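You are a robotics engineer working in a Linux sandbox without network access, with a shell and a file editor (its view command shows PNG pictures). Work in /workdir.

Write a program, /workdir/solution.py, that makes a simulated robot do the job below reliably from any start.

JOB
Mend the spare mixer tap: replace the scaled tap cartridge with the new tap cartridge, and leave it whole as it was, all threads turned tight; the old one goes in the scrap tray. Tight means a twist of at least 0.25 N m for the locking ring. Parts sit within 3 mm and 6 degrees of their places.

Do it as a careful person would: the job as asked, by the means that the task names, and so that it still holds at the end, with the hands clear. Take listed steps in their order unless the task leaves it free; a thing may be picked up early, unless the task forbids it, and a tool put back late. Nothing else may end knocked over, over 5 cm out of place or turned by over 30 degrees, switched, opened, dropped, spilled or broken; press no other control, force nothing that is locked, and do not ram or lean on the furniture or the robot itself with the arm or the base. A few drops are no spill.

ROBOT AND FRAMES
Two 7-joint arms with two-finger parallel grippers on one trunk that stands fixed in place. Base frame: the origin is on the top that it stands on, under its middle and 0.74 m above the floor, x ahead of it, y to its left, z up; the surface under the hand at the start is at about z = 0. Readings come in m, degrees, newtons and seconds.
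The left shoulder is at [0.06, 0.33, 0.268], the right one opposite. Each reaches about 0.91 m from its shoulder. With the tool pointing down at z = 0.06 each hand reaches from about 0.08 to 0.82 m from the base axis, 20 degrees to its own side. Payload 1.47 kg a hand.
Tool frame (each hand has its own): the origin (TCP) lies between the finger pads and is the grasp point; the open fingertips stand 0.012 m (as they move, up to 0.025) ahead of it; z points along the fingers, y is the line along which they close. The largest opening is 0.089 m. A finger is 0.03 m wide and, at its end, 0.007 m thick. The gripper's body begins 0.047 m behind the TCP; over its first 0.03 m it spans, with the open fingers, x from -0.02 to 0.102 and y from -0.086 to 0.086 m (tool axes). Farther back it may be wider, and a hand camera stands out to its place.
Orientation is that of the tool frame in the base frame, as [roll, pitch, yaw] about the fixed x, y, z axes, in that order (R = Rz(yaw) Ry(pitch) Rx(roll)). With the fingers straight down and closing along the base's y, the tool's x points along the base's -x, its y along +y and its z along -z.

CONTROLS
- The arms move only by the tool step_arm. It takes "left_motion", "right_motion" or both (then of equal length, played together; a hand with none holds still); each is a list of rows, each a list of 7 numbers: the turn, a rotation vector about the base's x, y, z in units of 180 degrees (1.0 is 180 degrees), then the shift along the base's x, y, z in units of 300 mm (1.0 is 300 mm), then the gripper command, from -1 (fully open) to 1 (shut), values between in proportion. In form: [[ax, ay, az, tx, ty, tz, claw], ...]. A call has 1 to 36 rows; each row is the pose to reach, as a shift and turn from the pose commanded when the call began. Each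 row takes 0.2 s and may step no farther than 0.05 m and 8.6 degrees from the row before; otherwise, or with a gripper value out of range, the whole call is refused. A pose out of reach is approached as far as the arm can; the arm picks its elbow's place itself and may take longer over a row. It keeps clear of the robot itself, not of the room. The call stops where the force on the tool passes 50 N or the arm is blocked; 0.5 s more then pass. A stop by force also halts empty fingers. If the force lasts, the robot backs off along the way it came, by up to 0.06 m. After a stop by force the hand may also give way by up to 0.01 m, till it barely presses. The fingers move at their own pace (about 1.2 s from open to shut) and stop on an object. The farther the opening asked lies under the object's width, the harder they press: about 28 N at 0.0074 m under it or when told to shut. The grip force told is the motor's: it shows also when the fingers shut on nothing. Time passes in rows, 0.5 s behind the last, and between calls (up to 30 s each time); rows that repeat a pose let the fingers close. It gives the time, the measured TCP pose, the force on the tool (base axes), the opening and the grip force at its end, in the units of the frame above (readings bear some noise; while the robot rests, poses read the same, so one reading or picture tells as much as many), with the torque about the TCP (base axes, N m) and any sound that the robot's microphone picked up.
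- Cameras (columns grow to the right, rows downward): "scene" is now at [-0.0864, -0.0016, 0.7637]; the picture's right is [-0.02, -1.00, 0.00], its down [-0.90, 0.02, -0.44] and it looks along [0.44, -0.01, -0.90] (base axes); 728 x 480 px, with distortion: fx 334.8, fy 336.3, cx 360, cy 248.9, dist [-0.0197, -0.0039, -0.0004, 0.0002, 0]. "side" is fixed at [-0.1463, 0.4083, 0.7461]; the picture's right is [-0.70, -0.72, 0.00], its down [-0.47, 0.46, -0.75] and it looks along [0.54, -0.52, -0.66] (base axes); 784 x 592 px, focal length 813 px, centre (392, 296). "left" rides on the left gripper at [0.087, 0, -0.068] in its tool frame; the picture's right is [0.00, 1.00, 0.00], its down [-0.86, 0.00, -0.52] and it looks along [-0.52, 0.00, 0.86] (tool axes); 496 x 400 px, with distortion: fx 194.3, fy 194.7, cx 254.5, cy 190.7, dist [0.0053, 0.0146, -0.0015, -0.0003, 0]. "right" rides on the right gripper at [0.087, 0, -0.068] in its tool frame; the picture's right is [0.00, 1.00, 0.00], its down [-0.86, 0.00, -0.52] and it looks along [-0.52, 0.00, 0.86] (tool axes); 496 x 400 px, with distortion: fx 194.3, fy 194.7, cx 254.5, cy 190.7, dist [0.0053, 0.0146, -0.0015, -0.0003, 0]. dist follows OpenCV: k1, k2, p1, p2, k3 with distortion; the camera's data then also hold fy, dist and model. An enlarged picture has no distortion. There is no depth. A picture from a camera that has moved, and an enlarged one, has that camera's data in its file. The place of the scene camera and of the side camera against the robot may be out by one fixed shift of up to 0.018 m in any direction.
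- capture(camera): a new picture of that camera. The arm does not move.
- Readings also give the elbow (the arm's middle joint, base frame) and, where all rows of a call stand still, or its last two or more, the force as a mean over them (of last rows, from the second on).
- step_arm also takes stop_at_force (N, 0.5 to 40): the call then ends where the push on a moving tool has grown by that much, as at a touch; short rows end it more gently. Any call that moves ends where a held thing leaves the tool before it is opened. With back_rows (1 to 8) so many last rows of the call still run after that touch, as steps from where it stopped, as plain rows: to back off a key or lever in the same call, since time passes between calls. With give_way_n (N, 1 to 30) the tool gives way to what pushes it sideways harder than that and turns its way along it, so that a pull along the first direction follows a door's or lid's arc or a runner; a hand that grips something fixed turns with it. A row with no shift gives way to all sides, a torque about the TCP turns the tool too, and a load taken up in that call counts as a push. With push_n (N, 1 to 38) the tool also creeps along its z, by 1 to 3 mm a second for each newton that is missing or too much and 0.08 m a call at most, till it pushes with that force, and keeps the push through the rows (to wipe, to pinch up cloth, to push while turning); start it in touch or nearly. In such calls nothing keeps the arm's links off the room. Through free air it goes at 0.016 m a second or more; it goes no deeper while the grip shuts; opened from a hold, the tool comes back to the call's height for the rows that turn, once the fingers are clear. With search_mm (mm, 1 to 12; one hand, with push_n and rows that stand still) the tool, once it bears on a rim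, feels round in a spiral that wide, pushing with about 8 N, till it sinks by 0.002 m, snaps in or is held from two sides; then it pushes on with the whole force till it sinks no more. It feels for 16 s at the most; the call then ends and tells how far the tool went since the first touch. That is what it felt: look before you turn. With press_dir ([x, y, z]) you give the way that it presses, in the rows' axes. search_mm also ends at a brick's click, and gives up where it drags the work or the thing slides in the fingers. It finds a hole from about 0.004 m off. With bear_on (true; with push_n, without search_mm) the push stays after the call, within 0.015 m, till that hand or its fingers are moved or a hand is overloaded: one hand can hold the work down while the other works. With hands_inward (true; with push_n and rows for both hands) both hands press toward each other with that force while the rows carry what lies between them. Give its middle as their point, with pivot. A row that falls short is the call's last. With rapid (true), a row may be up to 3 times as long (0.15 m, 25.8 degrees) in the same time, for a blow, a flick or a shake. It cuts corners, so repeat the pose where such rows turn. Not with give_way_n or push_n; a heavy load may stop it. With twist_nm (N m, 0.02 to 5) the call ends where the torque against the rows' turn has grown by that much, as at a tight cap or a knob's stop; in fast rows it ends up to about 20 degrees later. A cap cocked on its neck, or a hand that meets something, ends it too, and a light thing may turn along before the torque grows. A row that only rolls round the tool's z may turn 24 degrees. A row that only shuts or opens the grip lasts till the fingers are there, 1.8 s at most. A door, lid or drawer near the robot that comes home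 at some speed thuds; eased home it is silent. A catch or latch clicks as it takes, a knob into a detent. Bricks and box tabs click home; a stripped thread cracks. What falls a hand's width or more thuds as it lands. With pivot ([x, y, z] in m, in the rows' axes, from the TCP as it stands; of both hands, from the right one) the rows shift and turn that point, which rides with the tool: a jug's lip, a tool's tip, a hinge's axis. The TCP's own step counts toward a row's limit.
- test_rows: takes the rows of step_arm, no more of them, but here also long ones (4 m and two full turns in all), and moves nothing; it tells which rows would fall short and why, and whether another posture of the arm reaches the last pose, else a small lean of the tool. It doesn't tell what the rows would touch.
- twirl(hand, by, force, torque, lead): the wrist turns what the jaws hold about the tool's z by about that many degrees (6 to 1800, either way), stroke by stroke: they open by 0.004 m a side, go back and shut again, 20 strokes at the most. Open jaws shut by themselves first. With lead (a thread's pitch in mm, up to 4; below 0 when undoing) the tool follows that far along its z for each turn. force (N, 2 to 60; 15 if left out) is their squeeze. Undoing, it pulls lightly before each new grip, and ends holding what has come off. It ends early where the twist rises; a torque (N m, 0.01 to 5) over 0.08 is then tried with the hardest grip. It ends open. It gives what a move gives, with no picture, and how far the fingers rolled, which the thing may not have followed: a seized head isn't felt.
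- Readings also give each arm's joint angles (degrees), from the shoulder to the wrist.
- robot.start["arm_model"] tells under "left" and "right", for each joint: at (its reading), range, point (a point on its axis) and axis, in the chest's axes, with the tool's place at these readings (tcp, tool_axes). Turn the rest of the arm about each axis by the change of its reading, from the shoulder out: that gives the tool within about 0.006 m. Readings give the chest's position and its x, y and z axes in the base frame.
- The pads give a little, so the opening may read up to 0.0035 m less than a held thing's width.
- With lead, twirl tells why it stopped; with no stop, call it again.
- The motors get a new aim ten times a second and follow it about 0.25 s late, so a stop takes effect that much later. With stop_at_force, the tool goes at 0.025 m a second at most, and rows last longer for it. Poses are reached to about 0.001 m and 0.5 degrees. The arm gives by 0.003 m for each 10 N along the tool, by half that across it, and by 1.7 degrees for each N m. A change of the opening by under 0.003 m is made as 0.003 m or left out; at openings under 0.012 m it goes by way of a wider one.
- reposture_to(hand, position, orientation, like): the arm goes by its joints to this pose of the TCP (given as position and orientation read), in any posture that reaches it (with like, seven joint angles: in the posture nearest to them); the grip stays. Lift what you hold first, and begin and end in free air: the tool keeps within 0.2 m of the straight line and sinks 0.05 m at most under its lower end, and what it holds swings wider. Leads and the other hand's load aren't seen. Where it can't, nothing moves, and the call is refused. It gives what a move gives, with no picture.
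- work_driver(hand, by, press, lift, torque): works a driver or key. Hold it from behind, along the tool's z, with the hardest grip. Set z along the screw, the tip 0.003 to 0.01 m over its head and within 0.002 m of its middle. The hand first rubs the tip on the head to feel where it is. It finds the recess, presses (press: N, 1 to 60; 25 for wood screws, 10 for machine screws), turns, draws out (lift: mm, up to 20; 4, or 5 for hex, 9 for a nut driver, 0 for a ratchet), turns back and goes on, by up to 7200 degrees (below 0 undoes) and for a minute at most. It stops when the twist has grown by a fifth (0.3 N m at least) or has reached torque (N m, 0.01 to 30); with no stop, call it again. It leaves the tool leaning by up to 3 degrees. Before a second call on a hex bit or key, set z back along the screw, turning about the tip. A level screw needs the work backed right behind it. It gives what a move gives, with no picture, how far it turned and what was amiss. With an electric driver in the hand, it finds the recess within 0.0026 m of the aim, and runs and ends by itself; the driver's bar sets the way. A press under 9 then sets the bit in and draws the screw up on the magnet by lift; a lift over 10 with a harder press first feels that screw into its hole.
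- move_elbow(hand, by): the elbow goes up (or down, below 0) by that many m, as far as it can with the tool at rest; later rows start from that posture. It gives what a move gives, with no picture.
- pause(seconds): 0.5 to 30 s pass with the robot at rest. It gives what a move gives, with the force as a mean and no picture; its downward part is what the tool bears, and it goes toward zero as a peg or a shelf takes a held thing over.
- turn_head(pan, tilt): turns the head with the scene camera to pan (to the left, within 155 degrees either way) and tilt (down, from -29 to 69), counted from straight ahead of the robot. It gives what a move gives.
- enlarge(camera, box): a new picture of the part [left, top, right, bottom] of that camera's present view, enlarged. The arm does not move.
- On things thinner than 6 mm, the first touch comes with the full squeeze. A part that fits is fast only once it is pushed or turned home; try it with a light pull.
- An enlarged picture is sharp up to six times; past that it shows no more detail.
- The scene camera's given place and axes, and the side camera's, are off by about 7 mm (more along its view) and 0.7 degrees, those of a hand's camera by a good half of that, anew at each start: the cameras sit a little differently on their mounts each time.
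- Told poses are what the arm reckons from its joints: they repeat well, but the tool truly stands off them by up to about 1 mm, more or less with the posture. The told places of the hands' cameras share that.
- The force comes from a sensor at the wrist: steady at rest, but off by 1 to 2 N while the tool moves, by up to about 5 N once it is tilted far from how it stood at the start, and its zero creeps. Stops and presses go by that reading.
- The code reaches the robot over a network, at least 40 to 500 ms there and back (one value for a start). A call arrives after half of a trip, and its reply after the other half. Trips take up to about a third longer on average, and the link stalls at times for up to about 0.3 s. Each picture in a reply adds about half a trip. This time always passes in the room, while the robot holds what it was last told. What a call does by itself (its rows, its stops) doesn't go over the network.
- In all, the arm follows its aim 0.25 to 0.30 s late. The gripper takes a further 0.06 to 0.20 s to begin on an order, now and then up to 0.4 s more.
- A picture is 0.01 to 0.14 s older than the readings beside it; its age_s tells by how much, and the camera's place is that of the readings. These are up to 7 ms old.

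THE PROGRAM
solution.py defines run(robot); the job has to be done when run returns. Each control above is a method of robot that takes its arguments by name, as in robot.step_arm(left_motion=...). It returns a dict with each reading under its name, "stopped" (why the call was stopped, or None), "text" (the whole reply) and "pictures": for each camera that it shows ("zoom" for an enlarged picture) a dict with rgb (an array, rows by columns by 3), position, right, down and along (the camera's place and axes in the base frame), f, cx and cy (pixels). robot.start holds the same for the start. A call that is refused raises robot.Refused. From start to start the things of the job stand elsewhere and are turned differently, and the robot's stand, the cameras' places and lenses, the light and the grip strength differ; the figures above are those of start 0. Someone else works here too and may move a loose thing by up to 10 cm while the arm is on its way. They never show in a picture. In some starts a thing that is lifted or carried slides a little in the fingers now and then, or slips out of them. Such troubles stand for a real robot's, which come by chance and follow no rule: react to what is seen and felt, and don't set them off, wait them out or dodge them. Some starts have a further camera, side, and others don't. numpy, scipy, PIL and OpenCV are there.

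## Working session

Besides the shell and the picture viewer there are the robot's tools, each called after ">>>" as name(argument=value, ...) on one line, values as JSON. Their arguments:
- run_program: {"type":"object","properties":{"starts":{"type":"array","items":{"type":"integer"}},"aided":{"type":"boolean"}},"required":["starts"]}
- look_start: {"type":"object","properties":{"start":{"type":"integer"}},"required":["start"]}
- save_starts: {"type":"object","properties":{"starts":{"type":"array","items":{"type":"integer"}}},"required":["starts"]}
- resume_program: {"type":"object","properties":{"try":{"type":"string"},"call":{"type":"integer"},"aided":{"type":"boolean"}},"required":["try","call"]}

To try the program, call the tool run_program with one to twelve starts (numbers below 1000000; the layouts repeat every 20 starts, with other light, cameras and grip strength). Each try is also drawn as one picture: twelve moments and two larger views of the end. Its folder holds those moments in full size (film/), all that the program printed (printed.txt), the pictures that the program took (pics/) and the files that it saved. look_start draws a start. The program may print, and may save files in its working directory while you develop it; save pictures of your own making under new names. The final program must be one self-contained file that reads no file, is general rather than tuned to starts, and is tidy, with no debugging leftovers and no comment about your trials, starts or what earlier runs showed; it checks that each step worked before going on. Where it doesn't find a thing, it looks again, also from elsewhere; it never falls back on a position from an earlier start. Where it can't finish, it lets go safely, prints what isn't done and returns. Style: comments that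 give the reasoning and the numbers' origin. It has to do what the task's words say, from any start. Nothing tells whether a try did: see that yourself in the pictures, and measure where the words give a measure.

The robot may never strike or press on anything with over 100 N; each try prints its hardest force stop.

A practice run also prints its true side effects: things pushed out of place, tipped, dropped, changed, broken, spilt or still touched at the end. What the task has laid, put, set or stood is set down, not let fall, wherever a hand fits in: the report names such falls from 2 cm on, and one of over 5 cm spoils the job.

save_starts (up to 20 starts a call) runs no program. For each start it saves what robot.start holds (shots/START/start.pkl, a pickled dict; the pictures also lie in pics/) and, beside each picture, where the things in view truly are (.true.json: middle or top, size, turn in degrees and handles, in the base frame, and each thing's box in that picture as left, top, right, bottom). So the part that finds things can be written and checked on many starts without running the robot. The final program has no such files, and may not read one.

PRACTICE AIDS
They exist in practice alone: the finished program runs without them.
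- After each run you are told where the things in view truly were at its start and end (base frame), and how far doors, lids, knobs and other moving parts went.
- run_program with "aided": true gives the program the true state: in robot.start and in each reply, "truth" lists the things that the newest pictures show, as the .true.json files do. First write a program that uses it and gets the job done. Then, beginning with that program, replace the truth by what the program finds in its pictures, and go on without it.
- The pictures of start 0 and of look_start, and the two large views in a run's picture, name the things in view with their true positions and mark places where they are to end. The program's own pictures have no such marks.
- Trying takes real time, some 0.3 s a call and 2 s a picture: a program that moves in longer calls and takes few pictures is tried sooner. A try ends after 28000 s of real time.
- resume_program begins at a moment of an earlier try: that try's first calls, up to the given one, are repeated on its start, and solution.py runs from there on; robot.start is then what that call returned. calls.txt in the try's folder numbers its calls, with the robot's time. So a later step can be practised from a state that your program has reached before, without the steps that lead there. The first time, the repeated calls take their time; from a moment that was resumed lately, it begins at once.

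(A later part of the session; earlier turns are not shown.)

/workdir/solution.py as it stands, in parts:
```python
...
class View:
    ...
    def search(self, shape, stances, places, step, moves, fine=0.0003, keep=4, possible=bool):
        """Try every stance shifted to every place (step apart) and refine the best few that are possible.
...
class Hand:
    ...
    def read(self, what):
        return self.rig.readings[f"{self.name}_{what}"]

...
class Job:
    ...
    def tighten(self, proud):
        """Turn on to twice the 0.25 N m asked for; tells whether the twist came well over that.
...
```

```bash
cd /workdir; sed -n 1730,2131p solution.py
```

```text
            pose, (arm, grip) = scene.loose[part], self.approach(part)
            seen = self.scout.measure_loose(part) if arm is self.left else pose
            if seen.is_near(pose, 0.012, 20):
                break
        else:
            raise Mishap(f"the views of the {part.name} do not agree")
        if pose.tilt < 1 and (arm is self.right or grip.use != FITTING):
            self.shun(pose.pos)
        grip = grip.moved(seen @ pose.inverse())
        arm.close_on(part, seen, grip.moved(upright(UP * max(0, MM - scene.headroom(grip)))))
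        if on_tap:
            self.pull(part)
        arm.held = part
        del scene.loose[part]
        arm.rise()

    def shun(self, place):
        """Set nothing down round here any more."""
        self.bench = [column[apart(self.bench[0], place) > 0.07] for column in self.bench]

    def set_down(self, arm, places, costs, checked=True):
        """Stand the carried part at the best of these places, and see that it stands. If the grip
        allows no better, the part is laid as it lay."""
        scene, part = self.scene, arm.held
        seen = arm is self.left and self.scout.measure_in_hand()
        stance = part.shape.resting((arm.grip.pose @ arm.in_hand).rot) if arm.grip.use == CARRYING else upright()
        tools = [turned @ stance @ arm.in_hand.inverse() for turned in yaws(0, 360, 30)]
        grip = arm.choose([arm.grip._replace(pose=tool.shifted(place), cost=cost) for tool in tools
                           for place, cost in zip(scene.grounded(places), costs)], Room(scene.things(arm)))
        if not grip:
            raise Mishap(f"there is no room to set the {part.name} down")
        pose = grip.pose @ arm.in_hand
        # A part may have slid a centimetre on the way, so the last 2 cm are felt for.
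        arm.steer(grip.pose.shifted(UP * 0.02), rest=2)
        arm.tare()
        touched = arm.move(-UP * 0.036, step=0.002, stop_at_force=3)
        arm.check_hold()
        leeway = 0.004 if seen and self.scout.measure_in_hand() else 0.018
        if checked and (not touched or abs(arm.held_pose.pos[2] - pose.pos[2]) > leeway):
            self.shun(pose.pos)
            raise Mishap(f"the {part.name} did not come down on a level top")
        scene.loose[part] = pose
        arm.let_go()
        if arm is self.right:
            arm.park()
        if checked and arm is self.left and arm.grip.use == FITTING:
            self.scout.measure_loose(part)
        elif checked:
            self.scout.find_part(part, pose.pos)

    def set_aside(self, arm, checked=True):
        """Set the carried part down near the tap, where the left hand takes it again with ease.

        Places in the parts tray or far from the table's edge are better, as round parts can roll.
        """
        scene, (places, margins) = self.scene, self.bench
        out, from_tap = apart(places, self.left.shoulder), apart(places, scene.tap.pos)
        fit = (out > 0.3) & (out < 0.66) & (apart(places, arm.shoulder) < 0.62) & (places[:, 0] > 0.12)
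        fit &= (from_tap > 0.14) & (length(places) > 0.19)      # room for the hand, beside tap and head post
        if self.way_out:
            fit &= places[:, 1] > scene.tap.pos[1] + 0.05       # the other side is the right arm's
        for pose in scene.loose.values():
            fit &= apart(places, pose.pos) > 0.09
        costs = from_tap + np.where(scene.floor(places) == TRAY_FLOOR, 0, 0.04 + np.maximum(0, 0.16 - margins))
        costs += 0.3 * (apart(places, scene.around[SCRAP_TRAY].pos) < 0.2)
        best = np.flatnonzero(fit)[np.argsort(costs[fit])[:900]]
        self.set_down(arm, places[best], costs[best], checked)

    def hand_over(self):
        """Pass the carried part to the right hand, which grips it from its top; tells whether it could.

        The hands lean toward each other, and their fingers pass on different sides of the part.
        """
        left, right, part = self.left, self.right, self.left.held

        def taken(pose, grip):
            ahead, across, up = (pose @ grip.pose).rot[:, 2]
            return grip.moved(pose, 3 * (abs(ahead) + max(0, -across) + 3 * max(0, up)))
        self.let_tap_go()
        self.scout.measure_in_hand()
        fingers = left.in_hand.inverse()(hand_points(left.grip.width))
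        takes = [grip for grip in part.square_grips + part.other_grips if grip.use != CARRYING and not any(
            hand_shape(grip.width + more).touches(grip.pose.inverse()(fingers), 0.005) for more in (0, SLACK))]
        takes, offers = sorted(takes, key=lambda grip: grip.cost)[:24], []
        for lean, azimuth in itertools.product((90, 75, 60, 45), range(0, 360, 15)):
            tool = Pose(turn(AHEAD, -lean) @ pointing_down(azimuth), MEETING)
            answers = [taken(tool @ left.in_hand, grip) for grip in takes]
            cost = min((grip.cost + right.strain(grip.pose) for grip in answers), default=np.inf)
            offers.append(left.grip._replace(pose=tool, cost=cost))
        if not left.choose(offers, Room(self.scene.things(left))):
            return False
        left.move(rest=2)
        self.scout.measure_in_hand()
        pose = left.held_pose
        grip = right.choose([taken(pose, grip) for grip in takes], Room(self.scene.things(left, right)), 0.1)
        if not grip:
            return False
        left.tare()
        right.close_on(part, pose, grip)
        right.held = part
        left.let_go()
        left.park()
        return True

    def fetch(self, part):
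        """Get a part squarely into the left hand. One that has fallen over is stood up first."""
        left, right = self.left, self.right
        for _ in range(5):
            if right.held:
                self.set_aside(right)
            if not left.held:
                self.pick_up(part)
            if left.held and left.grip.use == FITTING:
                return
            if left.held and (left.grip.use == STANDING or not self.hand_over()):
                self.set_aside(left)
        raise Failed(f"the {part.name} could not be stood up")

    # ---- taking the tap apart

    def pull(self, part):
        """Draw a pushed-on part off, with the tap borne down by 22 N against the pull."""
        self.right.load(22)
        start, way = self.left.pose.pos[2], 0.038 if part is OLD else 0.004
        for _ in range(40):
            risen = self.left.pose.pos[2] - start
            if risen > way and self.left.force[2] > -2.5:
                return
            if self.left.force[2] < -42 or not self.left.gripping:
                break
            self.left.yield_and_feed(0.002 if risen < 0.002 else 0.004)
        raise Mishap(f"the {part.name} did not come off")

    def regrip_ring(self, roll, proud):
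        """Let go of the ring, roll the wrist back, and grip it again, centred on the tap's axis."""
        grip = Pose(pointing_down(self.left.azimuth(self.scene.tap.pos) + roll),
                    at(self.scene.tap.pos, RING.seat + RING.reach + proud))
        self.left.move(gap=RING.width + 0.012)
        back = self.left.route(self.left.pose, grip, 8)
        self.left.move(spin=sum(a.turn_to(b)[2] for a, b in zip([self.left.pose] + back, back)) * UP, rate=20)
        self.left.go(grip, rest=1)
        self.left.tare()
        self.left.move(gap=0)
        if not self.left.gripping:
            raise Mishap("the fingers missed the locking ring")
        self.left.in_hand = self.left.pose.inverse() @ self.scene.tap.shifted(UP * (RING.seat + proud))

    def unscrew(self, proud):
        """Undo the ring stroke by stroke, until a light tug lifts it."""
        self.right.load(8)
        for stroke in range(10):
            # The first stroke is slower: it has to break the ring loose.
            if self.left.move(UP * MM, UP * STROKE, rate=16 if stroke else 8):
                raise Mishap("the locking ring would not turn")
            proud = min(proud + MM, THREAD)
            if proud > THREAD - 1.5 * MM:
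                height = self.left.pose.pos[2]
                self.left.move(UP * 0.0035, rest=2)
                if self.left.pose.pos[2] - height > 0.002 and self.left.force[2] > -4:
                    return
                self.left.move(-UP * 0.0035)
            self.regrip_ring(-STROKE / 2, proud)
        raise Mishap("the locking ring did not come off")

    def detach(self, part):
        self.hold_tap()
        if part is RING:
            self.unscrew(self.grip_on_tap(part, -STROKE / 2))
        else:
            self.grip_on_tap(part)
            self.pull(part)
        self.left.held = part
        self.scene.fitted.remove(part)
        self.left.rise()

    def take_off(self, part):
        """A part that has slipped and fallen clear of the tap may lie there till it is needed."""
        if part in self.scene.fitted:
            self.detach(part)
        elif self.scene.lies_on_tap(part):
            self.pick_up(part)
        if self.left.held:
            self.set_aside(self.left)

    def scrap(self, part):
        """Stand the old cartridge well inside the scrap tray, and see both there. It is to be set down,
        so it is taken up again also if it has fallen into the tray."""
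        scene, left = self.scene, self.left
        if part in scene.fitted:
            self.detach(part)
        else:
            self.fetch(part)
        self.let_tap_go()
        left.hover(scene.around[SCRAP_TRAY].pos, TRAVEL, 90, 0, -90)
        self.scout.measure_tray(SCRAP_TRAY)
        places = grid(STILL, 0.06, 0.01)
        self.set_down(left, scene.around[SCRAP_TRAY](places), length(places))
        left.hover(scene.loose[part].pos, TRAVEL, left.roll(left.pose), 0, 90, -90)
        self.scout.measure_tray(SCRAP_TRAY)
        if not scene.in_scrap(part):
            raise Mishap("the old cartridge is not in the scrap tray")

    # ---- putting it together

    def bring(self, part):
        """Bring the carried part straight over the tap's axis, just short of touching."""
        yaw = self.scene.tap.yaw
        if part is not HANDLE:      # the ring arrives with the wrist wound up for its first stroke
            azimuth = self.left.azimuth(self.scene.tap.pos) + (STROKE / 2 if part is RING else 0)
            yaw = azimuth - self.left.in_hand.inverse().yaw
        tool = upright(self.scene.tap.pos, yaw) @ self.left.in_hand.inverse()
        # Seen from straight above, the part hides the tap.
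        aside = tool.rot[:, 1] * np.sign(tool.rot[:, 1] @ (self.left.shoulder - tool.pos))
        self.left.travel(tool.shifted(0.06 * aside).raised_to(TRAVEL))
        self.left.move(rest=1)
        self.scout.measure_tap()
        if part is HANDLE:
            self.scout.measure_spout()
            yaw = self.scene.tap.yaw
        self.left.steer((upright(self.scene.tap.pos, yaw) @ self.left.in_hand.inverse()).raised_to(TRAVEL), rest=1)
        if not self.scout.measure_in_hand():
            self.set_aside(self.left)
            raise Mishap(f"the {part.name} did not sit in the fingers as it should")
        tool = upright(at(self.scene.tap.pos, part.entry + 0.004), yaw) @ self.left.in_hand.inverse()
        self.left.settle(tool.raised_to(TRAVEL))
        self.left.steer(tool, step=0.005, stop_at_force=4)
        self.left.move(rest=2)
        self.left.tare()

    def push(self, part, most):
        """Feed the gripped part down, giving way sideways, until it takes this force."""
        for _ in range(50):
            if self.left.yield_and_feed(-0.002) > most:
                return
            self.left.check_hold()
            # By now the pads slide over the part, and the fingertips are about to meet the tap.
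            if self.left.pose.pos[2] < part.seat + part.reach - 0.003:
                return

    def start_thread(self):
        """Lower the ring onto its thread. Its hole may catch on the cartridge; a twist frees it."""
        for _ in range(4):
            self.push(RING, 5)
            self.scout.measure_in_hand()
            if self.left.held_pose.pos[2] < RING.seat + THREAD + 0.003:
                return
            self.left.move(spin=UP * 15)
            self.left.move(spin=-UP * 15)
            self.left.yield_and_feed(MM)
        raise Mishap("the locking ring did not come down to its thread")

    def screw(self, proud):
        """Run the ring down stroke by stroke, and tighten it."""
        for _ in range(12):
            self.regrip_ring(STROKE / 2, proud)
            # Near the seat it turns slowly, since a stop takes effect a quarter second late.
            pieces = 2 if proud < 2.5 * MM else 1
            for _ in range(pieces):
                if self.left.move(-UP * MM / pieces, -UP * STROKE / pieces, rate=8 / pieces, twist_nm=0.2):
                    if self.tighten(max(proud - MM, 0)):
                        return
                    break
            proud = max(proud - MM, 0)
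        raise Mishap("the locking ring did not come tight")

    def tighten(self, proud):
        """Turn on to twice the 0.25 N m asked for; tells whether the twist came well over that.

        The pads slip at 0.2 to 0.8 N m as they pass over the ring's facets, which are 22.5 degrees
        apart, so the hand turns by up to 40. The sensor chatters, so a mean of three readings counts.
        """
        self.regrip_ring(-STROKE / 4, proud)
        twists, best = [0, 0], 0
        while len(twists) < 18 and best < 0.5:
            self.left.move(spin=-UP * 2.5)
            twists.append(self.left.twist)
            best = max(best, np.mean(twists[-3:]))
        return best > 0.36

    def press(self, part):
        """Press a part home with the fingertips, which can push harder than the pads can hold.

        On the dome they stand either side of the cartridge. Push fits take up to about 35 N.
        """
        gap = 0.03 if part is DOME else 0.014
        top = Pose(pointing_down(self.left.pose.yaw), at(self.scene.tap.pos, part.seat + part.height + fingertips(gap)))
        self.left.move(gap=gap)
        self.left.settle(top.shifted(UP * 0.03))
        self.left.tare()
        self.left.move(-UP * 0.036, step=0.003, stop_at_force=3)
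        heard = len(self.rig.sounds)
        for _ in range(20):
            if self.left.yield_and_feed(-0.0015) > 40 or self.snapped(heard):
                break
        self.left.load(0)
        self.left.move(UP * 0.004)
        self.left.go(top.raised_to(TRAVEL), step=0.02, rest=1)

    def snapped(self, since):
        return any("snap" in sound or "click" in sound for sound in self.rig.sounds[since:])

    def put_on(self, part):
        """Fit a part, make it fast, and see that it sits at its place."""
        left = self.left
        if part in self.scene.fitted:
            self.let_tap_go()
            self.grip_on_tap(part, STROKE / 2 if part is RING else None)
            left.held = part
        else:
            self.fetch(part)
            self.let_tap_go()
            self.bring(part)
            self.scene.fitted.append(part)
        heard = len(self.rig.sounds)
        if part is RING:
            self.start_thread()
            proud = np.clip(left.held_pose.pos[2] - RING.seat, 0, THREAD)
            left.load(0)
            left.held = None
            self.screw(proud)
        else:
            # The pads slide on the dome at 19 N and on the handle soon after; on the cartridge
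            # the fingertips come to bear on its shoulder.
            self.push(part, {NEW: 36, DOME: 14, HANDLE: 20}[part])
        left.let_go()
        if part in (DOME, HANDLE) and not self.snapped(heard):
            self.press(part)
        self.check_seated(part)

    def check_seated(self, part):
        """A part that is off by more than the task allows, less the measurement's error, comes off again."""
        self.left.steer(self.left.pose.raised_to(TRAVEL), gap=part.width + SLACK, rest=1)
        pose = self.scout.measure_on_tap(part)
        if part is HANDLE:
            self.scout.measure_spout()
        if pose.pos[2] - part.seat > 0.002 or (part is HANDLE and abs(wrap(pose.yaw - self.scene.tap.yaw)) > 4):
            self.detach(part)
            self.set_aside(self.left)
            raise Mishap(f"the {part.name} did not sit at its place")

    # ---- when a step goes wrong

    def regroup(self, part):
        """Get the hands clear, and find out anew where the tap and the part are."""
        scene, left, right = self.scene, self.left, self.right
        self.rig.call("pause", seconds=2)       # what has fallen comes to rest
        last = scene.loose.get(part, (right if right.held else left).pose).pos
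        left.get_clear()
        self.let_tap_go()
        right.get_clear()
        right.park()
        if part and not left.held and not right.held:
            self.scout.find_part(part, last)
        else:
            self.scout.find_tap()

    def insist(self, step, part=None):
        """Do a step; after a mishap look again and take it up from where things then are."""
        for attempt in range(8):
            try:
                if attempt:
                    self.regroup(part)
                return step(part) if part else step()
            except Mishap as mishap:
                reason = mishap
        raise Failed(reason)

    def wind_up(self):
        """Leave nothing in the hands, and both of them clear of the work."""
        def put_away(arm):
            arm.get_clear()
            if arm.held:
                self.set_aside(arm, checked=False)
        actions = [functools.partial(put_away, self.left), self.let_tap_go, self.left.park,
                   functools.partial(put_away, self.right), self.right.park]
        for action in actions:
            try:
                action()
            except (Mishap, Failed, self.rig.robot.Refused) as error:
                print(f"While clearing away: {error}.")

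    def steps(self):
        """(what it achieves, action) in order."""
        steps = [("find and measure the things", self.look_round)]
        for verb, step, parts in (("take off", self.take_off, (HANDLE, DOME, RING)), ("scrap", self.scrap, (OLD,)),
                                  ("fit", self.put_on, (NEW, RING, DOME, HANDLE))):
            steps += [(f"{verb} the {part.name}", functools.partial(self.insist, step, part)) for part in parts]
        return steps


def run(robot):
    job = Job(robot)
    steps = job.steps()
    try:
        while steps:
            steps[0][1]()
            steps.pop(0)
    except (Mishap, Failed, robot.Refused) as error:
        print(f"Stopped: {error}. Not done: {'; '.join(name for name, _ in steps)}.")
    job.wind_up()
    if not steps:
        print("The tap has its new cartridge and is whole again; the old one is in the scrap tray.")
```

```bash
cd /workdir/runs; head -5 050_start97/calls.txt | cut -c1-300; for d in 050_*; do echo "== $d: $(wc -l < $d/calls.txt) calls; pauses: $(grep -c pause $d/calls.txt); reposture: $(grep -c reposture $d/calls.txt); pics $(ls $d/pics/*.png | wc -l)"; grep pause $d/calls.txt | cut -c1-200; done; cmp 050_start97/solution.py ../solution.py && echo same
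```

```text
1 0.9 s step_arm
2 4.5 s step_arm
3 5.4 s step_arm
4 8.6 s step_arm
5 10.0 s turn_head
== 050_start87: 488 calls; pauses: 0; reposture: 0; pics 63
== 050_start88: 472 calls; pauses: 0; reposture: 0; pics 63
== 050_start90: 465 calls; pauses: 0; reposture: 0; pics 63
== 050_start91: 503 calls; pauses: 1; reposture: 0; pics 67
288 496.9 s pause
== 050_start92: 458 calls; pauses: 0; reposture: 0; pics 63
== 050_start93: 466 calls; pauses: 0; reposture: 0; pics 63
== 050_start94: 481 calls; pauses: 1; reposture: 0; pics 67
281 476.9 s pause
== 050_start95: 464 calls; pauses: 0; reposture: 0; pics 63
== 050_start96: 462 calls; pauses: 0; reposture: 0; pics 63
== 050_start97: 534 calls; pauses: 1; reposture: 0; pics 68
187 352.1 s pause
== 050_start98: 491 calls; pauses: 0; reposture: 0; pics 64
== 050_start99: 507 calls; pauses: 1; reposture: 0; pics 68
152 342.9 s pause
same
```

```bash
cd /workdir/dev/v3; cat harness.py; cat brief.py; cat tr.py; cat drops.py
```

```text
# ======================= development harness (not part of the final program) =======================
import pickle as _pk, time as _tm, traceback as _tb
_LOG=open('log.txt','w'); _J=[]; _N=[0,0]; _TRUTH={}
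def _log(*a): print(*a,file=_LOG,flush=True)
def _fmt(v):
    if isinstance(v,(Part,Arm)): return v.name
    if isinstance(v,Match): return f'<{_fmt(v.pose)} s={v.score:.2f}>'
    if isinstance(v,Grip): return f'<{_fmt(v.pose)} w={v.width*1000:.0f} use={v.use} c={v.cost:.2f}>'
    if isinstance(v,Pose): return f'({v.pos[0]*1000:.1f},{v.pos[1]*1000:.1f},{v.pos[2]*1000:.1f}|{v.yaw:.1f},{v.tilt:.1f})'
    if isinstance(v,(float,np.floating)): return f'{v:.4g}'
    if isinstance(v,np.ndarray): return str(np.round(v,3).tolist()) if v.size<4 else f'[{len(v)}]'
    if isinstance(v,(list,tuple)): return '['+','.join(_fmt(x) for x in v)+']' if len(v)<4 else f'[{len(v)}]'
    if isinstance(v,(str,int,bool,type(None),np.bool_)): return str(v)
    return type(v).__name__
_D=[0]
def _state():
    s=_J[0].scene; nm={WALL:'WALL',POSTS:'POSTS',LEAFLET:'LEAFLET',PARTS_TRAY:'PARTS_TRAY',SCRAP_TRAY:'SCRAP_TRAY'}; pn={HANDLE:'HANDLE',DOME:'DOME',RING:'RING',OLD:'OLD',NEW:'NEW',None:None}
    T=lambda p:None if p is None else (p.rot,p.pos)
    return dict(tap=T(s.tap),fitted=[pn[p] for p in s.fitted],loose={pn[p]:T(q) for p,q in s.loose.items()},around={nm[p]:T(q) for p,q in s.around.items()},
        arms=[dict(pose=T(a.pose),gap=a.gap,asked=a.asked_gap,held=pn[a.held],in_hand=T(a.in_hand),grip=a.grip and (T(a.grip.pose),*a.grip[1:]),q=a.read('joint angles')) for a in s.arms],
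        way_out=[T(p) for p in _J[0].way_out],fix=T(_J[0].scout.eyes.fix))
def _wrap(cls,name,after=None):
    f=getattr(cls,name)
    def g(self,*a,**k):
        _log('  '*_D[0]+f'{_N[0]} {self.name[0]+"." if isinstance(self,Arm) else ""}{name}({",".join(_fmt(x) for x in a)})'); _D[0]+=1
        if name in('regroup','pick_up','nudge','hand_over','set_down'): _pk.dump(dict(_state(),bench=_J[0].bench),open(f'state{_N[0]:04d}.pkl','wb'))
        try: r=f(self,*a,**k)
        except Exception as e:
            if not getattr(e,'_seen',0): e._seen=1; _log('  '*_D[0]+f'!! {_N[0]} {type(e).__name__}: {e} | at {_fmt(_J[0].left.pose)} gap {_J[0].left.gap}')
            raise
        finally: _D[0]-=1
        t=(_fmt(r) if r is not None else '')+(' '+after(self,*a) if after else '')
        if t: _log('  '*_D[0]+'  -> '+t)
        return r
    setattr(cls,name,g)
for _n in 'look_round hold_tap let_tap_go grip_on_tap pick_up nudge set_down pull unscrew take_off scrap bring push start_thread screw tighten press put_on check_seated regroup wind_up hand_over fetch make_room'.split(): _wrap(Job,_n)
for _n in 'choose let_go get_clear close_on'.split(): _wrap(Arm,_n)
for _n in 'calibrate measure_on_tap measure_loose seek examine examine_tap find_on_table'.split(): _wrap(Scout,_n)
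for _n in ('find_tap','measure_tap','measure_spout'): _wrap(Scout,_n,lambda s,*a:_fmt(s.scene.tap))
_wrap(Scout,'measure_in_hand',lambda s,*a:_fmt(s.left.held_pose))
_wrap(Scout,'measure_tray',lambda s,*a:_fmt(s.scene.around[SCRAP_TRAY]))
_wrap(Scout,'find_part',lambda s,p,*a:f'FOUND {p.name} '+('fitted' if p in s.scene.fitted else _fmt(s.scene.loose[p])))
_wrap(Scout,'measure_surroundings',lambda s,*a:_fmt(s.eyes.head_shift*1000))
_wrap(Eyes,'calibrate',lambda s,*a:_fmt(s.fix.pos*1000))
_call=Rig.call
def _c(self,control,**k):
    r=_call(self,control,**k); _N[0]+=1
    ex=[l[:150] for l in r['text'].split('\n') if not l.startswith(('left_','right_','time_s','chest','head','left joints','right joints')) and 'of its own' not in l and 'stops so far' not in l and l!='taken' and 'every row' not in l]
    for t in r.get('truth') or []:
        if 'centre' in t: _TRUTH[t['name']]=t
    if control in('step_arm','pause') and _J:
        h=_J[0].right if 'right_motion' in k else _J[0].left
        _log('  '*_D[0]+f'. {_N[0]} {h.name[0]} {_fmt(h.pose)} F={np.round(h.force,1).tolist()} T={h.twist:.2f} g={h.gap} t={r["time_s"]} q={[round(x) for x in h.read("joint angles")]}')
    if ex: _log('  '*_D[0]+f'# {_N[0]} {control} {ex}')
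    return r
Rig.call=_c
_view=Eyes.view
def _v(self,name,picture,rgb,screens):
    v=_view(self,name,picture,rgb,screens); v.k=_N[0]; v.im=np.ascontiguousarray(rgb[:,:,::-1])
    cv2.imwrite(f'raw{v.k:04d}.png',v.im)
    _pk.dump(dict(name=name,f=v.f,centre=v.centre,camera=(v.camera.rot,v.camera.pos),tool=(self.hand.pose.rot,self.hand.pose.pos),gap=self.hand.gap,truth=dict(_TRUTH),state=_state()),open(f'raw{v.k:04d}.pkl','wb'))
    return v
Eyes.view=_v
def _draw(v,shape,m,tag):
    _log('  '*_D[0]+f'~ v{v.k:04d} {tag}')
    if m.pose is not None:
        P,_,_=shape.outline(m.pose.inverse()(v.camera.pos)); ok=v.shows(m.pose(P))&~shape.hides(P,m.pose.inverse()(v.camera.pos)); v.im=v.im.copy()
        for q in v.pixels(m.pose(P[ok])): cv2.circle(v.im,(int(q[0]*16),int(q[1]*16)),12,(0,255,0),-1,cv2.LINE_AA,4)
    cv2.imwrite(f'v{v.k:04d}.jpg',v.im)
_search,_refine=View.search,View.refine; _IN=[0]
def _s(self,shape,*a,**k):
    _IN[0]+=1; t=_tm.process_time(); r=_search(self,shape,*a,**k); _IN[0]-=1
    sec=[m.score for m in r[1:] if length(m.pose.pos-r[0].pose.pos)>0.004]+[0]
    _draw(self,shape,r[0],f'search {_fmt(r[0])} 2nd {sec[0]:.2f} {_tm.process_time()-t:.1f}s'); return r
def _r(self,shape,*a,**k):
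    r=_refine(self,shape,*a,**k)
    if not _IN[0]: _draw(self,shape,r,f'refine {_fmt(r)}')
    return r
View.search,View.refine=_s,_r
_init=Job.__init__
def _i(self,robot): _init(self,robot); _J.append(self)
Job.__init__=_i
_run=run
def run(robot):
    try: _run(robot)
    except Exception: _log(_tb.format_exc()); print(_tb.format_exc()[-700:])
    _log('END calls',_N[0],'cpu',_tm.process_time())
import sys,re,glob,pickle,numpy as np
TN={'scaled cartridge':'scaled tap cartridge','new cartridge':'new tap cartridge'}
for run in sys.argv[1:]:
  for d in sorted(glob.glob(f'/workdir/runs/{run}' if '_' in run else f'/workdir/runs/{run}_*'),key=lambda s:int(s.split('start')[-1])):
    out=[]; k=0; last=None; skip=False
    for l in open(d+'/log.txt'):
        l=l.strip(); m=re.match(r'~ v(\d+)',l)
        if m: k=int(m[1])
        t=None
        if l.startswith('DROP'): t='\n  D '+l.split()[1]
        elif 'FOUND' in l:
            n=re.search(r'FOUND (\w+ \w+) (.*)',l); tr=pickle.load(open(f'{d}/raw{k:04d}.pkl','rb'))['truth'].get(TN.get(n[1],n[1]))
            v=[float(x) for x in re.findall(r'-?[\d.]+',n[2])]
            t=f'{k}:F('+(f'{v[0]:.0f},{v[1]:.0f},{v[2]:.0f}/{v[4]:.0f}' if v else 'fit')+(')=T(%d,%d,%d/%d)'%(*np.array(tr['centre'])*1000,tr.get('tilt',0)) if tr else ')')
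        elif l.startswith('!!') and 'left the fingers' not in l: t=re.sub(r'!! (\d+) \w+: (.*?) \|.*',r'\1:\2',l).replace('the ','')[:42]
        elif re.match(r'\d+ (nudge|hand_over)',l): t=l.split()[1][:5]
        elif l.startswith('RESULT'): t=l.split()[1]
        if t:
            key=re.sub(r'^\d+:','',t)[:9]
            if sum(key in o for o in out[-6:])<1 or t[0] in '\noF': out.append(t)
    print(d.split('/')[-1],' ; '.join(out))

# ---- practice only: go on from a saved state of an earlier try
def _run(robot):
    run,k,name,k0=open('/workdir/dev/v3/tr.txt').read().split(); G=globals(); part=G[name]; D=f'/workdir/runs/{run}/'
    robot.start["pictures"]={n:robot.capture(camera=n)["pictures"][n] for n in("scene","left")}
    job=Job(robot); sc=job.scene; P=lambda t:None if t is None else Pose(*t)
    def put(st):
        sc.tap=P(st['tap']); sc.fitted=[G[n] for n in st['fitted']]; sc.loose={G[n]:P(t) for n,t in st['loose'].items()}; sc.around={G[n]:P(t) for n,t in st['around'].items()}
    d=_pk.load(open(D+f'raw{int(k0):04d}.pkl','rb')); put(d['state']); im=cv2.imread(D+f'raw{int(k0):04d}.png')
    job.scout.first=View('scene',im[:,:,::-1],d['f'],d['centre'],Pose(*d['camera']),sc.things(*sc.arms))
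    st=_pk.load(open(D+f'state{int(k):04d}.pkl','rb')); put(st)
    if "108" in run: sc.around[LEAFLET]=sc.around[LEAFLET].shifted(np.array([.018,.012,0])); job.scout.eyes.head_shift=np.array([.018,.012,0]); f=job.scout.first; f.camera=f.camera.shifted(np.array([.018,.012,0])); f.screens=[(a,b.shifted(np.array([.018,.012,0]))) for a,b in f.screens]
    job.bench=st['bench']; job.way_out=[P(p) for p in st['way_out']]; job.scout.eyes.fix=P(st['fix'])
    for a,d in zip(sc.arms,st['arms']):
        a.asked_gap=d['asked']; a.held=G.get(d['held']); a.in_hand=P(d['in_hand']); a.grip=d['grip'] and Grip(P(d['grip'][0]),*d['grip'][1:])
    _log('DROP',part.name); first=[1]
    def recover(part):
        if first: first.pop(); raise Mishap('left the fingers')
        if part is OLD: return job.scrap(part)
        if part in job.scene.fitted: job.detach(part)
        job.fetch(part); job.set_aside(job.left)
    try: job.insist(recover,part); _log('RESULT ok',part.name); print('ok',part.name)
    except (Failed,robot.Refused) as e: _log('RESULT FAIL',part.name,e); print('FAIL',part.name,e)
    job.wind_up()

# ---- practice only: let each part fall once on purpose, to exercise the recovery
_RNG=[None]; _TODO=[]; _rise=Arm.rise
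def _drop(self,height=TRAVEL):
    if self.held in _TODO and self.name=='left' and self.pose.pos[2]<height-0.03:
        part=self.held; _TODO.remove(part); r=_RNG[0]
        up=r.uniform(0.03,0.15); side=r.normal(0,0.004,2)
        self.go(Pose(turn(heading(r.uniform(0,360)),abs(r.normal(0,12))*(up>0.05))@self.pose.rot,self.pose.pos+UP*up+at(side,0)*(up>0.05)),step=0.015)
        _log(f'DROP {part.name} from {up:.3f}')
        self.move(gap=min(self.grip.width+0.03,OPEN)); self.move(gap=0)
        self.check_hold()
    _rise(self,height)
Arm.rise=_drop
def _run(robot):
    job=Job(robot); _RNG[0]=np.random.default_rng(int(abs(job.left.pose.pos[0]*1e5+job.right.pose.pos[1]*1e7+robot.start['pictures']['scene']['rgb'].sum())))
    job.look_round()
    def recover(part):
        if part in job.scene.fitted: job.detach(part)
        job.fetch(part); job.set_aside(job.left)
    for part in (NEW,HANDLE,DOME,RING,OLD):
        _TODO.append(part)
        try: job.insist(job.scrap if part is OLD else recover,part); _log('RESULT ok',part.name); print('ok',part.name)
        except (Failed,robot.Refused) as e:
            _log('RESULT FAIL',part.name,e); print('FAIL',part.name,e); job.wind_up()
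            if part in job.scene.fitted or job.scene.lies_on_tap(part) or job.left.held: break
    job.wind_up()
```

```bash
cd /workdir/runs; for s in 91:288 94:281 97:187 99:152; do d=050_start${s%:*}; k=${s#*:}; echo "== $d $k"; sed -n "$((k-14)),$((k+14))p" $d/calls.txt | awk '{printf "%s:%s(%s) ",$1,$4,$2}'; echo; ls $d/pics/*.png | xargs -n1 basename | tr '\n' ' '; echo; done; cat /workdir/dev/mont.py
```

```text
== 050_start91 288
274:step_arm(468.3) 275:step_arm(469.6) 276:step_arm(470.9) 277:step_arm(472.7) 278:step_arm(474.4) 279:step_arm(475.5) 280:enlarge(475.6) 281:test_rows(480.6) 282:step_arm(484.7) 283:step_arm(487.0) 284:enlarge(487.5) 285:step_arm(488.8) 286:step_arm(492.3) 287:step_arm(494.2) 288:pause(496.9) 289:step_arm(498.8) 290:step_arm(500.5) 291:step_arm(502.7) 292:step_arm(504.3) 293:step_arm(507.6) 294:capture(507.8) 295:test_rows(509.7) 296:step_arm(511.0) 297:step_arm(512.1) 298:capture(512.4) 299:enlarge(514.1) 300:test_rows(517.0) 301:step_arm(520.1) 302:step_arm(523.2) 
000_left.png 000_right.png 000_scene.png 000_side.png 007_scene.png 008_zoom.png 009_scene.png 010_zoom.png 011_scene.png 012_zoom.png 013_scene.png 014_zoom.png 015_scene.png 016_zoom.png 018_scene.png 019_zoom.png 024_zoom.png 025_left.png 031_zoom.png 037_zoom.png 042_zoom.png 043_left.png 048_zoom.png 049_left.png 053_scene.png 066_zoom.png 075_zoom.png 094_zoom.png 100_zoom.png 104_zoom.png 110_zoom.png 125_zoom.png 131_zoom.png 134_zoom.png 141_zoom.png 185_zoom.png 191_zoom.png 194_zoom.png 200_zoom.png 239_left.png 240_zoom.png 245_zoom.png 248_zoom.png 254_left.png 258_zoom.png 270_zoom.png 272_zoom.png 317_zoom.png 322_zoom.png 333_scene.png 337_left.png 338_zoom.png 343_zoom.png 354_zoom.png 356_zoom.png 371_zoom.png 427_zoom.png 432_zoom.png 439_zoom.png 441_zoom.png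 480_zoom.png 485_zoom.png 496_zoom.png 497_zoom.png 499_zoom.png 549_zoom.png 550_zoom.png 
== 050_start94 281
267:step_arm(451.8) 268:step_arm(453.1) 269:step_arm(454.4) 270:step_arm(455.7) 271:step_arm(457.0) 272:step_arm(458.3) 273:step_arm(459.9) 274:step_arm(461.6) 275:step_arm(462.7) 276:enlarge(462.9) 277:test_rows(467.5) 278:step_arm(471.6) 279:step_arm(473.9) 280:enlarge(474.0) 281:pause(476.9) 282:step_arm(479.0) 283:step_arm(480.5) 284:step_arm(485.4) 285:capture(485.6) 286:test_rows(487.1) 287:step_arm(489.6) 288:step_arm(490.9) 289:capture(491.0) 290:enlarge(492.6) 291:test_rows(495.3) 292:step_arm(498.9) 293:step_arm(501.2) 294:enlarge(501.4) 295:step_arm(504.9) 
000_left.png 000_right.png 000_scene.png 000_side.png 007_scene.png 008_zoom.png 009_scene.png 010_zoom.png 011_scene.png 012_zoom.png 013_scene.png 014_zoom.png 015_scene.png 016_zoom.png 018_scene.png 019_zoom.png 024_zoom.png 025_left.png 031_zoom.png 037_zoom.png 042_zoom.png 043_left.png 048_zoom.png 049_left.png 053_scene.png 062_zoom.png 071_zoom.png 092_zoom.png 098_zoom.png 102_zoom.png 108_zoom.png 122_zoom.png 128_zoom.png 131_zoom.png 138_zoom.png 182_zoom.png 187_zoom.png 191_zoom.png 196_zoom.png 232_left.png 233_zoom.png 238_zoom.png 242_zoom.png 247_left.png 251_zoom.png 265_zoom.png 267_zoom.png 313_zoom.png 317_zoom.png 323_scene.png 327_left.png 328_zoom.png 332_zoom.png 344_zoom.png 346_zoom.png 360_zoom.png 411_zoom.png 415_zoom.png 423_zoom.png 425_zoom.png 463_zoom.png 468_zoom.png 476_zoom.png 477_zoom.png 479_zoom.png 525_zoom.png 526_zoom.png 
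== 050_start97 187
173:step_arm(330.9) 174:step_arm(332.2) 175:step_arm(333.6) 176:step_arm(335.0) 177:step_arm(336.3) 178:step_arm(337.7) 179:step_arm(339.1) 180:step_arm(340.4) 181:step_arm(341.8) 182:step_arm(343.2) 183:step_arm(344.5) 184:step_arm(345.9) 185:step_arm(347.2) 186:step_arm(349.4) 187:pause(352.1) 188:step_arm(353.8) 189:step_arm(355.6) 190:step_arm(357.0) 191:step_arm(358.3) 192:step_arm(360.9) 193:step_arm(362.1) 194:step_arm(364.2) 195:step_arm(366.4) 196:step_arm(368.5) 197:step_arm(371.5) 198:test_rows(371.8) 199:step_arm(375.1) 200:step_arm(376.4) 201:capture(376.6) 
000_left.png 000_right.png 000_scene.png 000_side.png 007_scene.png 008_zoom.png 009_scene.png 010_zoom.png 011_scene.png 012_zoom.png 013_scene.png 014_zoom.png 015_scene.png 016_zoom.png 018_scene.png 019_zoom.png 024_zoom.png 025_left.png 031_zoom.png 037_zoom.png 042_zoom.png 043_left.png 048_zoom.png 049_left.png 054_scene.png 063_zoom.png 072_zoom.png 089_zoom.png 097_zoom.png 100_zoom.png 106_zoom.png 123_zoom.png 129_zoom.png 132_zoom.png 140_zoom.png 181_zoom.png 187_zoom.png 190_zoom.png 196_zoom.png 234_left.png 235_zoom.png 239_zoom.png 248_zoom.png 256_zoom.png 292_left.png 293_zoom.png 298_zoom.png 301_zoom.png 307_left.png 311_zoom.png 321_zoom.png 323_zoom.png 368_zoom.png 372_zoom.png 381_zoom.png 383_zoom.png 399_zoom.png 454_zoom.png 458_zoom.png 466_zoom.png 468_zoom.png 513_zoom.png 517_zoom.png 528_zoom.png 529_zoom.png 531_zoom.png 581_zoom.png 582_zoom.png 
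== 050_start99 152
138:step_arm(306.8) 139:step_arm(310.4) 140:step_arm(311.9) 141:step_arm(314.3) 142:step_arm(318.3) 143:step_arm(319.9) 144:step_arm(322.0) 145:step_arm(324.2) 146:step_arm(327.8) 147:step_arm(329.3) 148:step_arm(331.7) 149:step_arm(335.8) 150:step_arm(337.4) 151:step_arm(339.9) 152:pause(342.9) 153:step_arm(345.2) 154:step_arm(347.2) 155:step_arm(349.1) 156:step_arm(350.7) 157:step_arm(353.6) 158:step_arm(355.1) 159:step_arm(357.5) 160:step_arm(359.9) 161:step_arm(362.4) 162:step_arm(364.8) 163:test_rows(365.4) 164:step_arm(369.2) 165:step_arm(373.1) 166:step_arm(374.6) 
000_left.png 000_right.png 000_scene.png 000_side.png 008_scene.png 009_zoom.png 010_scene.png 011_zoom.png 012_scene.png 013_zoom.png 014_scene.png 015_zoom.png 016_scene.png 017_zoom.png 019_scene.png 020_zoom.png 025_zoom.png 026_left.png 032_zoom.png 038_zoom.png 044_zoom.png 045_left.png 050_zoom.png 051_left.png 056_scene.png 065_zoom.png 075_zoom.png 092_zoom.png 098_zoom.png 101_zoom.png 107_zoom.png 121_zoom.png 127_zoom.png 131_zoom.png 138_zoom.png 200_left.png 201_zoom.png 205_zoom.png 213_zoom.png 225_zoom.png 236_zoom.png 242_zoom.png 245_zoom.png 250_zoom.png 289_left.png 290_zoom.png 295_zoom.png 298_zoom.png 303_left.png 308_zoom.png 316_zoom.png 318_zoom.png 364_zoom.png 368_zoom.png 377_zoom.png 380_zoom.png 393_zoom.png 450_zoom.png 454_zoom.png 461_zoom.png 463_zoom.png 508_zoom.png 512_zoom.png 520_zoom.png 521_zoom.png 523_zoom.png 556_zoom.png 557_zoom.png 
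import cv2,numpy as np,sys,glob
def mont(fs,out,cols=3,w=500,h=None):
    ims=[cv2.imread(f) if isinstance(f,str) else f for f in fs]
    h=h or int(max(i.shape[0]*w/i.shape[1] for i in ims))
    cells=[]
    for f,i in zip(fs,ims):
        k=min(w/i.shape[1],h/i.shape[0]); i=cv2.resize(i,None,fx=k,fy=k,interpolation=cv2.INTER_AREA if k<1 else cv2.INTER_CUBIC)
        o=np.zeros((h,w,3),np.uint8); o[:i.shape[0],:i.shape[1]]=i[:h,:w]
        if isinstance(f,str): cv2.putText(o,'/'.join(f.split('/')[-3::2])[:-4],(3,14),0,0.45,(0,255,255),1)
        cells.append(o)
    while len(cells)%cols: cells.append(np.zeros_like(cells[0]))
    cv2.imwrite(out,np.vstack([np.hstack(cells[i:i+cols]) for i in range(0,len(cells),cols)]))
if __name__=='__main__':
    mont(sys.argv[3:],'/workdir/pics/a.png',int(sys.argv[1]),int(sys.argv[2]))
```

```bash
cd /workdir/runs; python3 /workdir/dev/mont.py 5 300 050_start91/pics/{317_zoom,322_zoom,337_left,338_zoom,343_zoom}.png 050_start94/pics/{313_zoom,317_zoom,327_left,328_zoom,332_zoom}.png 050_start97/pics/{196_zoom,234_left,239_zoom,248_zoom,256_zoom}.png 050_start99/pics/{138_zoom,200_left,205_zoom,213_zoom,225_zoom}.png
```

```text
(no output)
```

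View /workdir/pics/a.png

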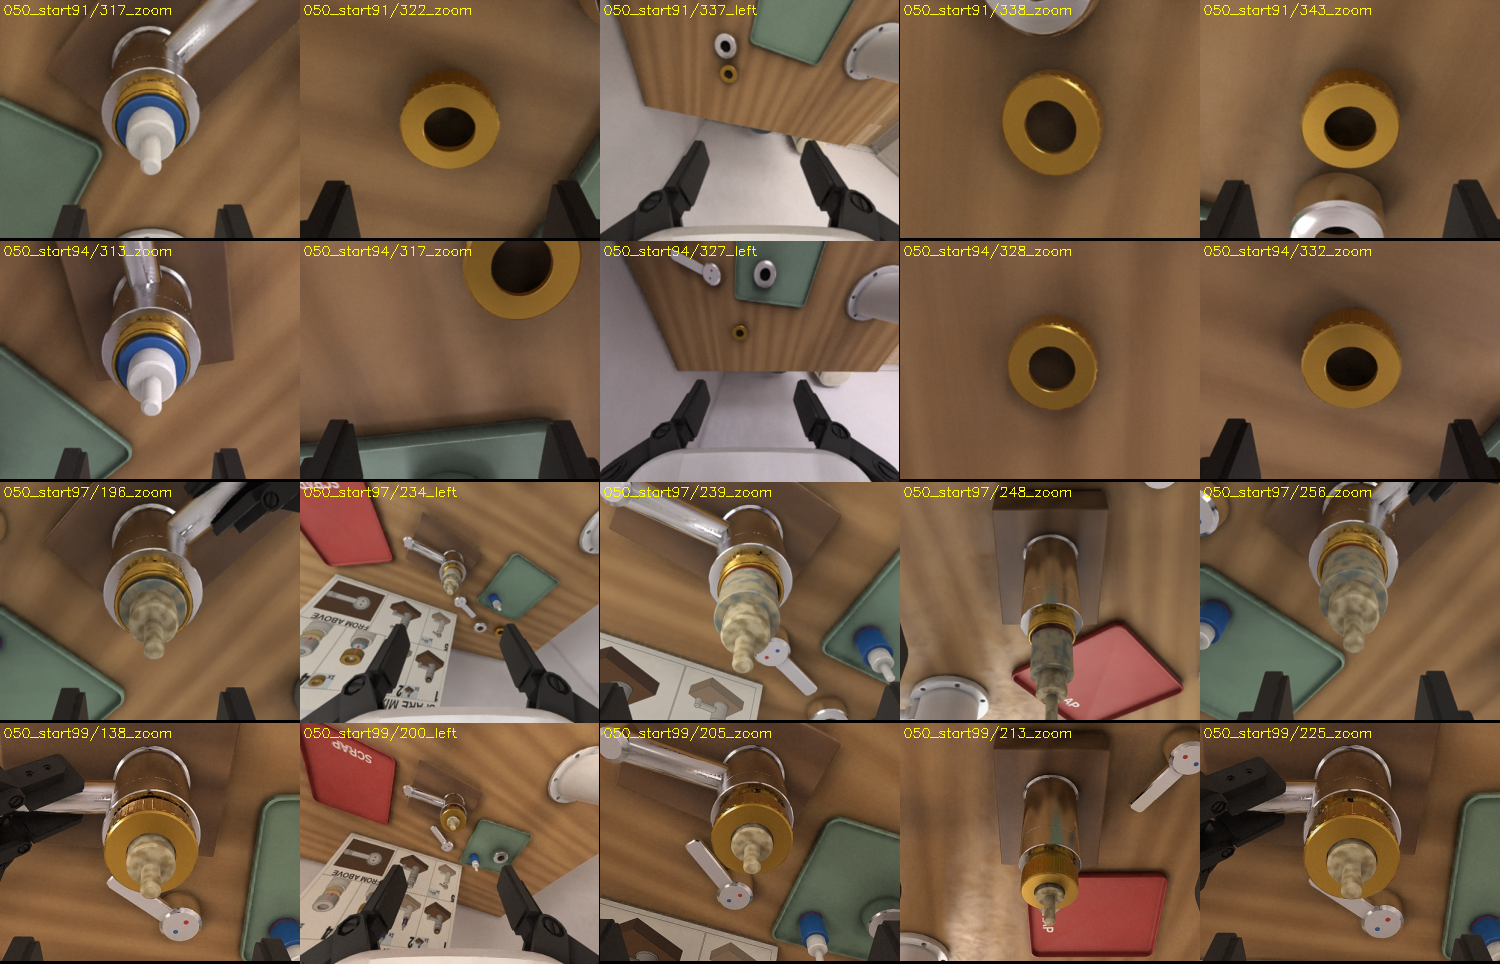

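```bash
cd /workdir/runs; diff <(sed -n '/def screw/,/def press/p' 046_start76/solution.py) <(sed -n '/def screw/,/def press/p' ../solution.py) && echo "tightening code identical"; python3 - <<'E'
import glob,re,numpy as np
for d in sorted(glob.glob('046_*')+glob.glob('042_*')):
    L=open(d+'/log.txt').read().split('\n'); out=[]
    for i,l in enumerate(L):
        if ' tighten(' in l:
            T=[]
            for m in L[i+1:]:
                if m.strip().startswith('->'): res=m.strip(); break
                t=re.search(r'T=(-?[\d.]+)',m)
                if t: T.append(float(t[1]))
            T=T[4:]
            out.append((res,round(max(np.convolve(T,np.ones(3)/3,'valid')),2) if len(T)>2 else T,max(T)))
    print(d,out)
E
python3 /workdir/dev/v3/brief.py 049_start124 049_start136
```

```text
tightening code identical
049_start124 
  D new ; 67:F(174,270,21/90)=T(174,309,21/90) ; hand_ ; 118:F(342,210,4/0)=T(341,211,42/0) ; ok ; 
  D tap ; 264:F(100,641,80/104)=T(400,-60,43/145) ; 268:tap handle is not where it was ; 291:F(225,638,70/84)=T(400,-60,43/145) ; 317:F(258,608,16/94)=T(400,-60,43/145) ; 377:F(65,759,6/90)=T(400,-60,43/145) ; 401:F(209,657,27/98)=T(400,-60,43/145) ; 466:F(218,619,33/94)=T(400,-60,43/145) ; 529:F(139,359,82/125)=T(400,-60,43/145) ; 534:tap handle is not where it was ; FAIL ; 
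  D dome ; 590:F(313,20,144/15)=T(309,22,158/15) ; ok ; 
  D locking ; 700:F(312,18,150/23)=T(311,16,159/24) ; 760:F(390,430,0/0)=T(389,430,9/0) ; ok ; ok
049_start136 
  D new ; 69:F(330,281,21/90)=T(329,320,21/90) ; 97:F(229,-29,0/0)=T(230,-30,38/0) ; ok ; 
  D tap ; 283:F(361,77,88/91)=T(499,113,50/109) ; 287:tap handle is not where it was ; 390:F(121,301,80/127)=T(499,113,50/109) ; nudge ; 439:F(133,291,81/126)=T(499,113,50/109) ; 543:F(81,615,31/46)=T(499,113,50/109) ; 565:F(80,779,48/90)=T(499,113,50/109) ; 584:F(247,691,35/150)=T(499,113,50/109) ; 589:tap handle is not where it was ; 608:F(157,660,29/94)=T(499,113,50/109) ; FAIL ; 
  D dome ; 668:F(fit)=T(329,86,149/0) ; ok ; 
  D locking ; 765:F(328,87,149/24)=T(327,89,159/24) ; ok ; 
  D scaled ; 860:F(328,86,140/8)=T(327,90,178/8) ; okTraceback (most recent call last):
  File "<stdin>", line 3, in <module>
FileNotFoundError: [Errno 2] No such file or directory: '042_start64/log.txt'
```

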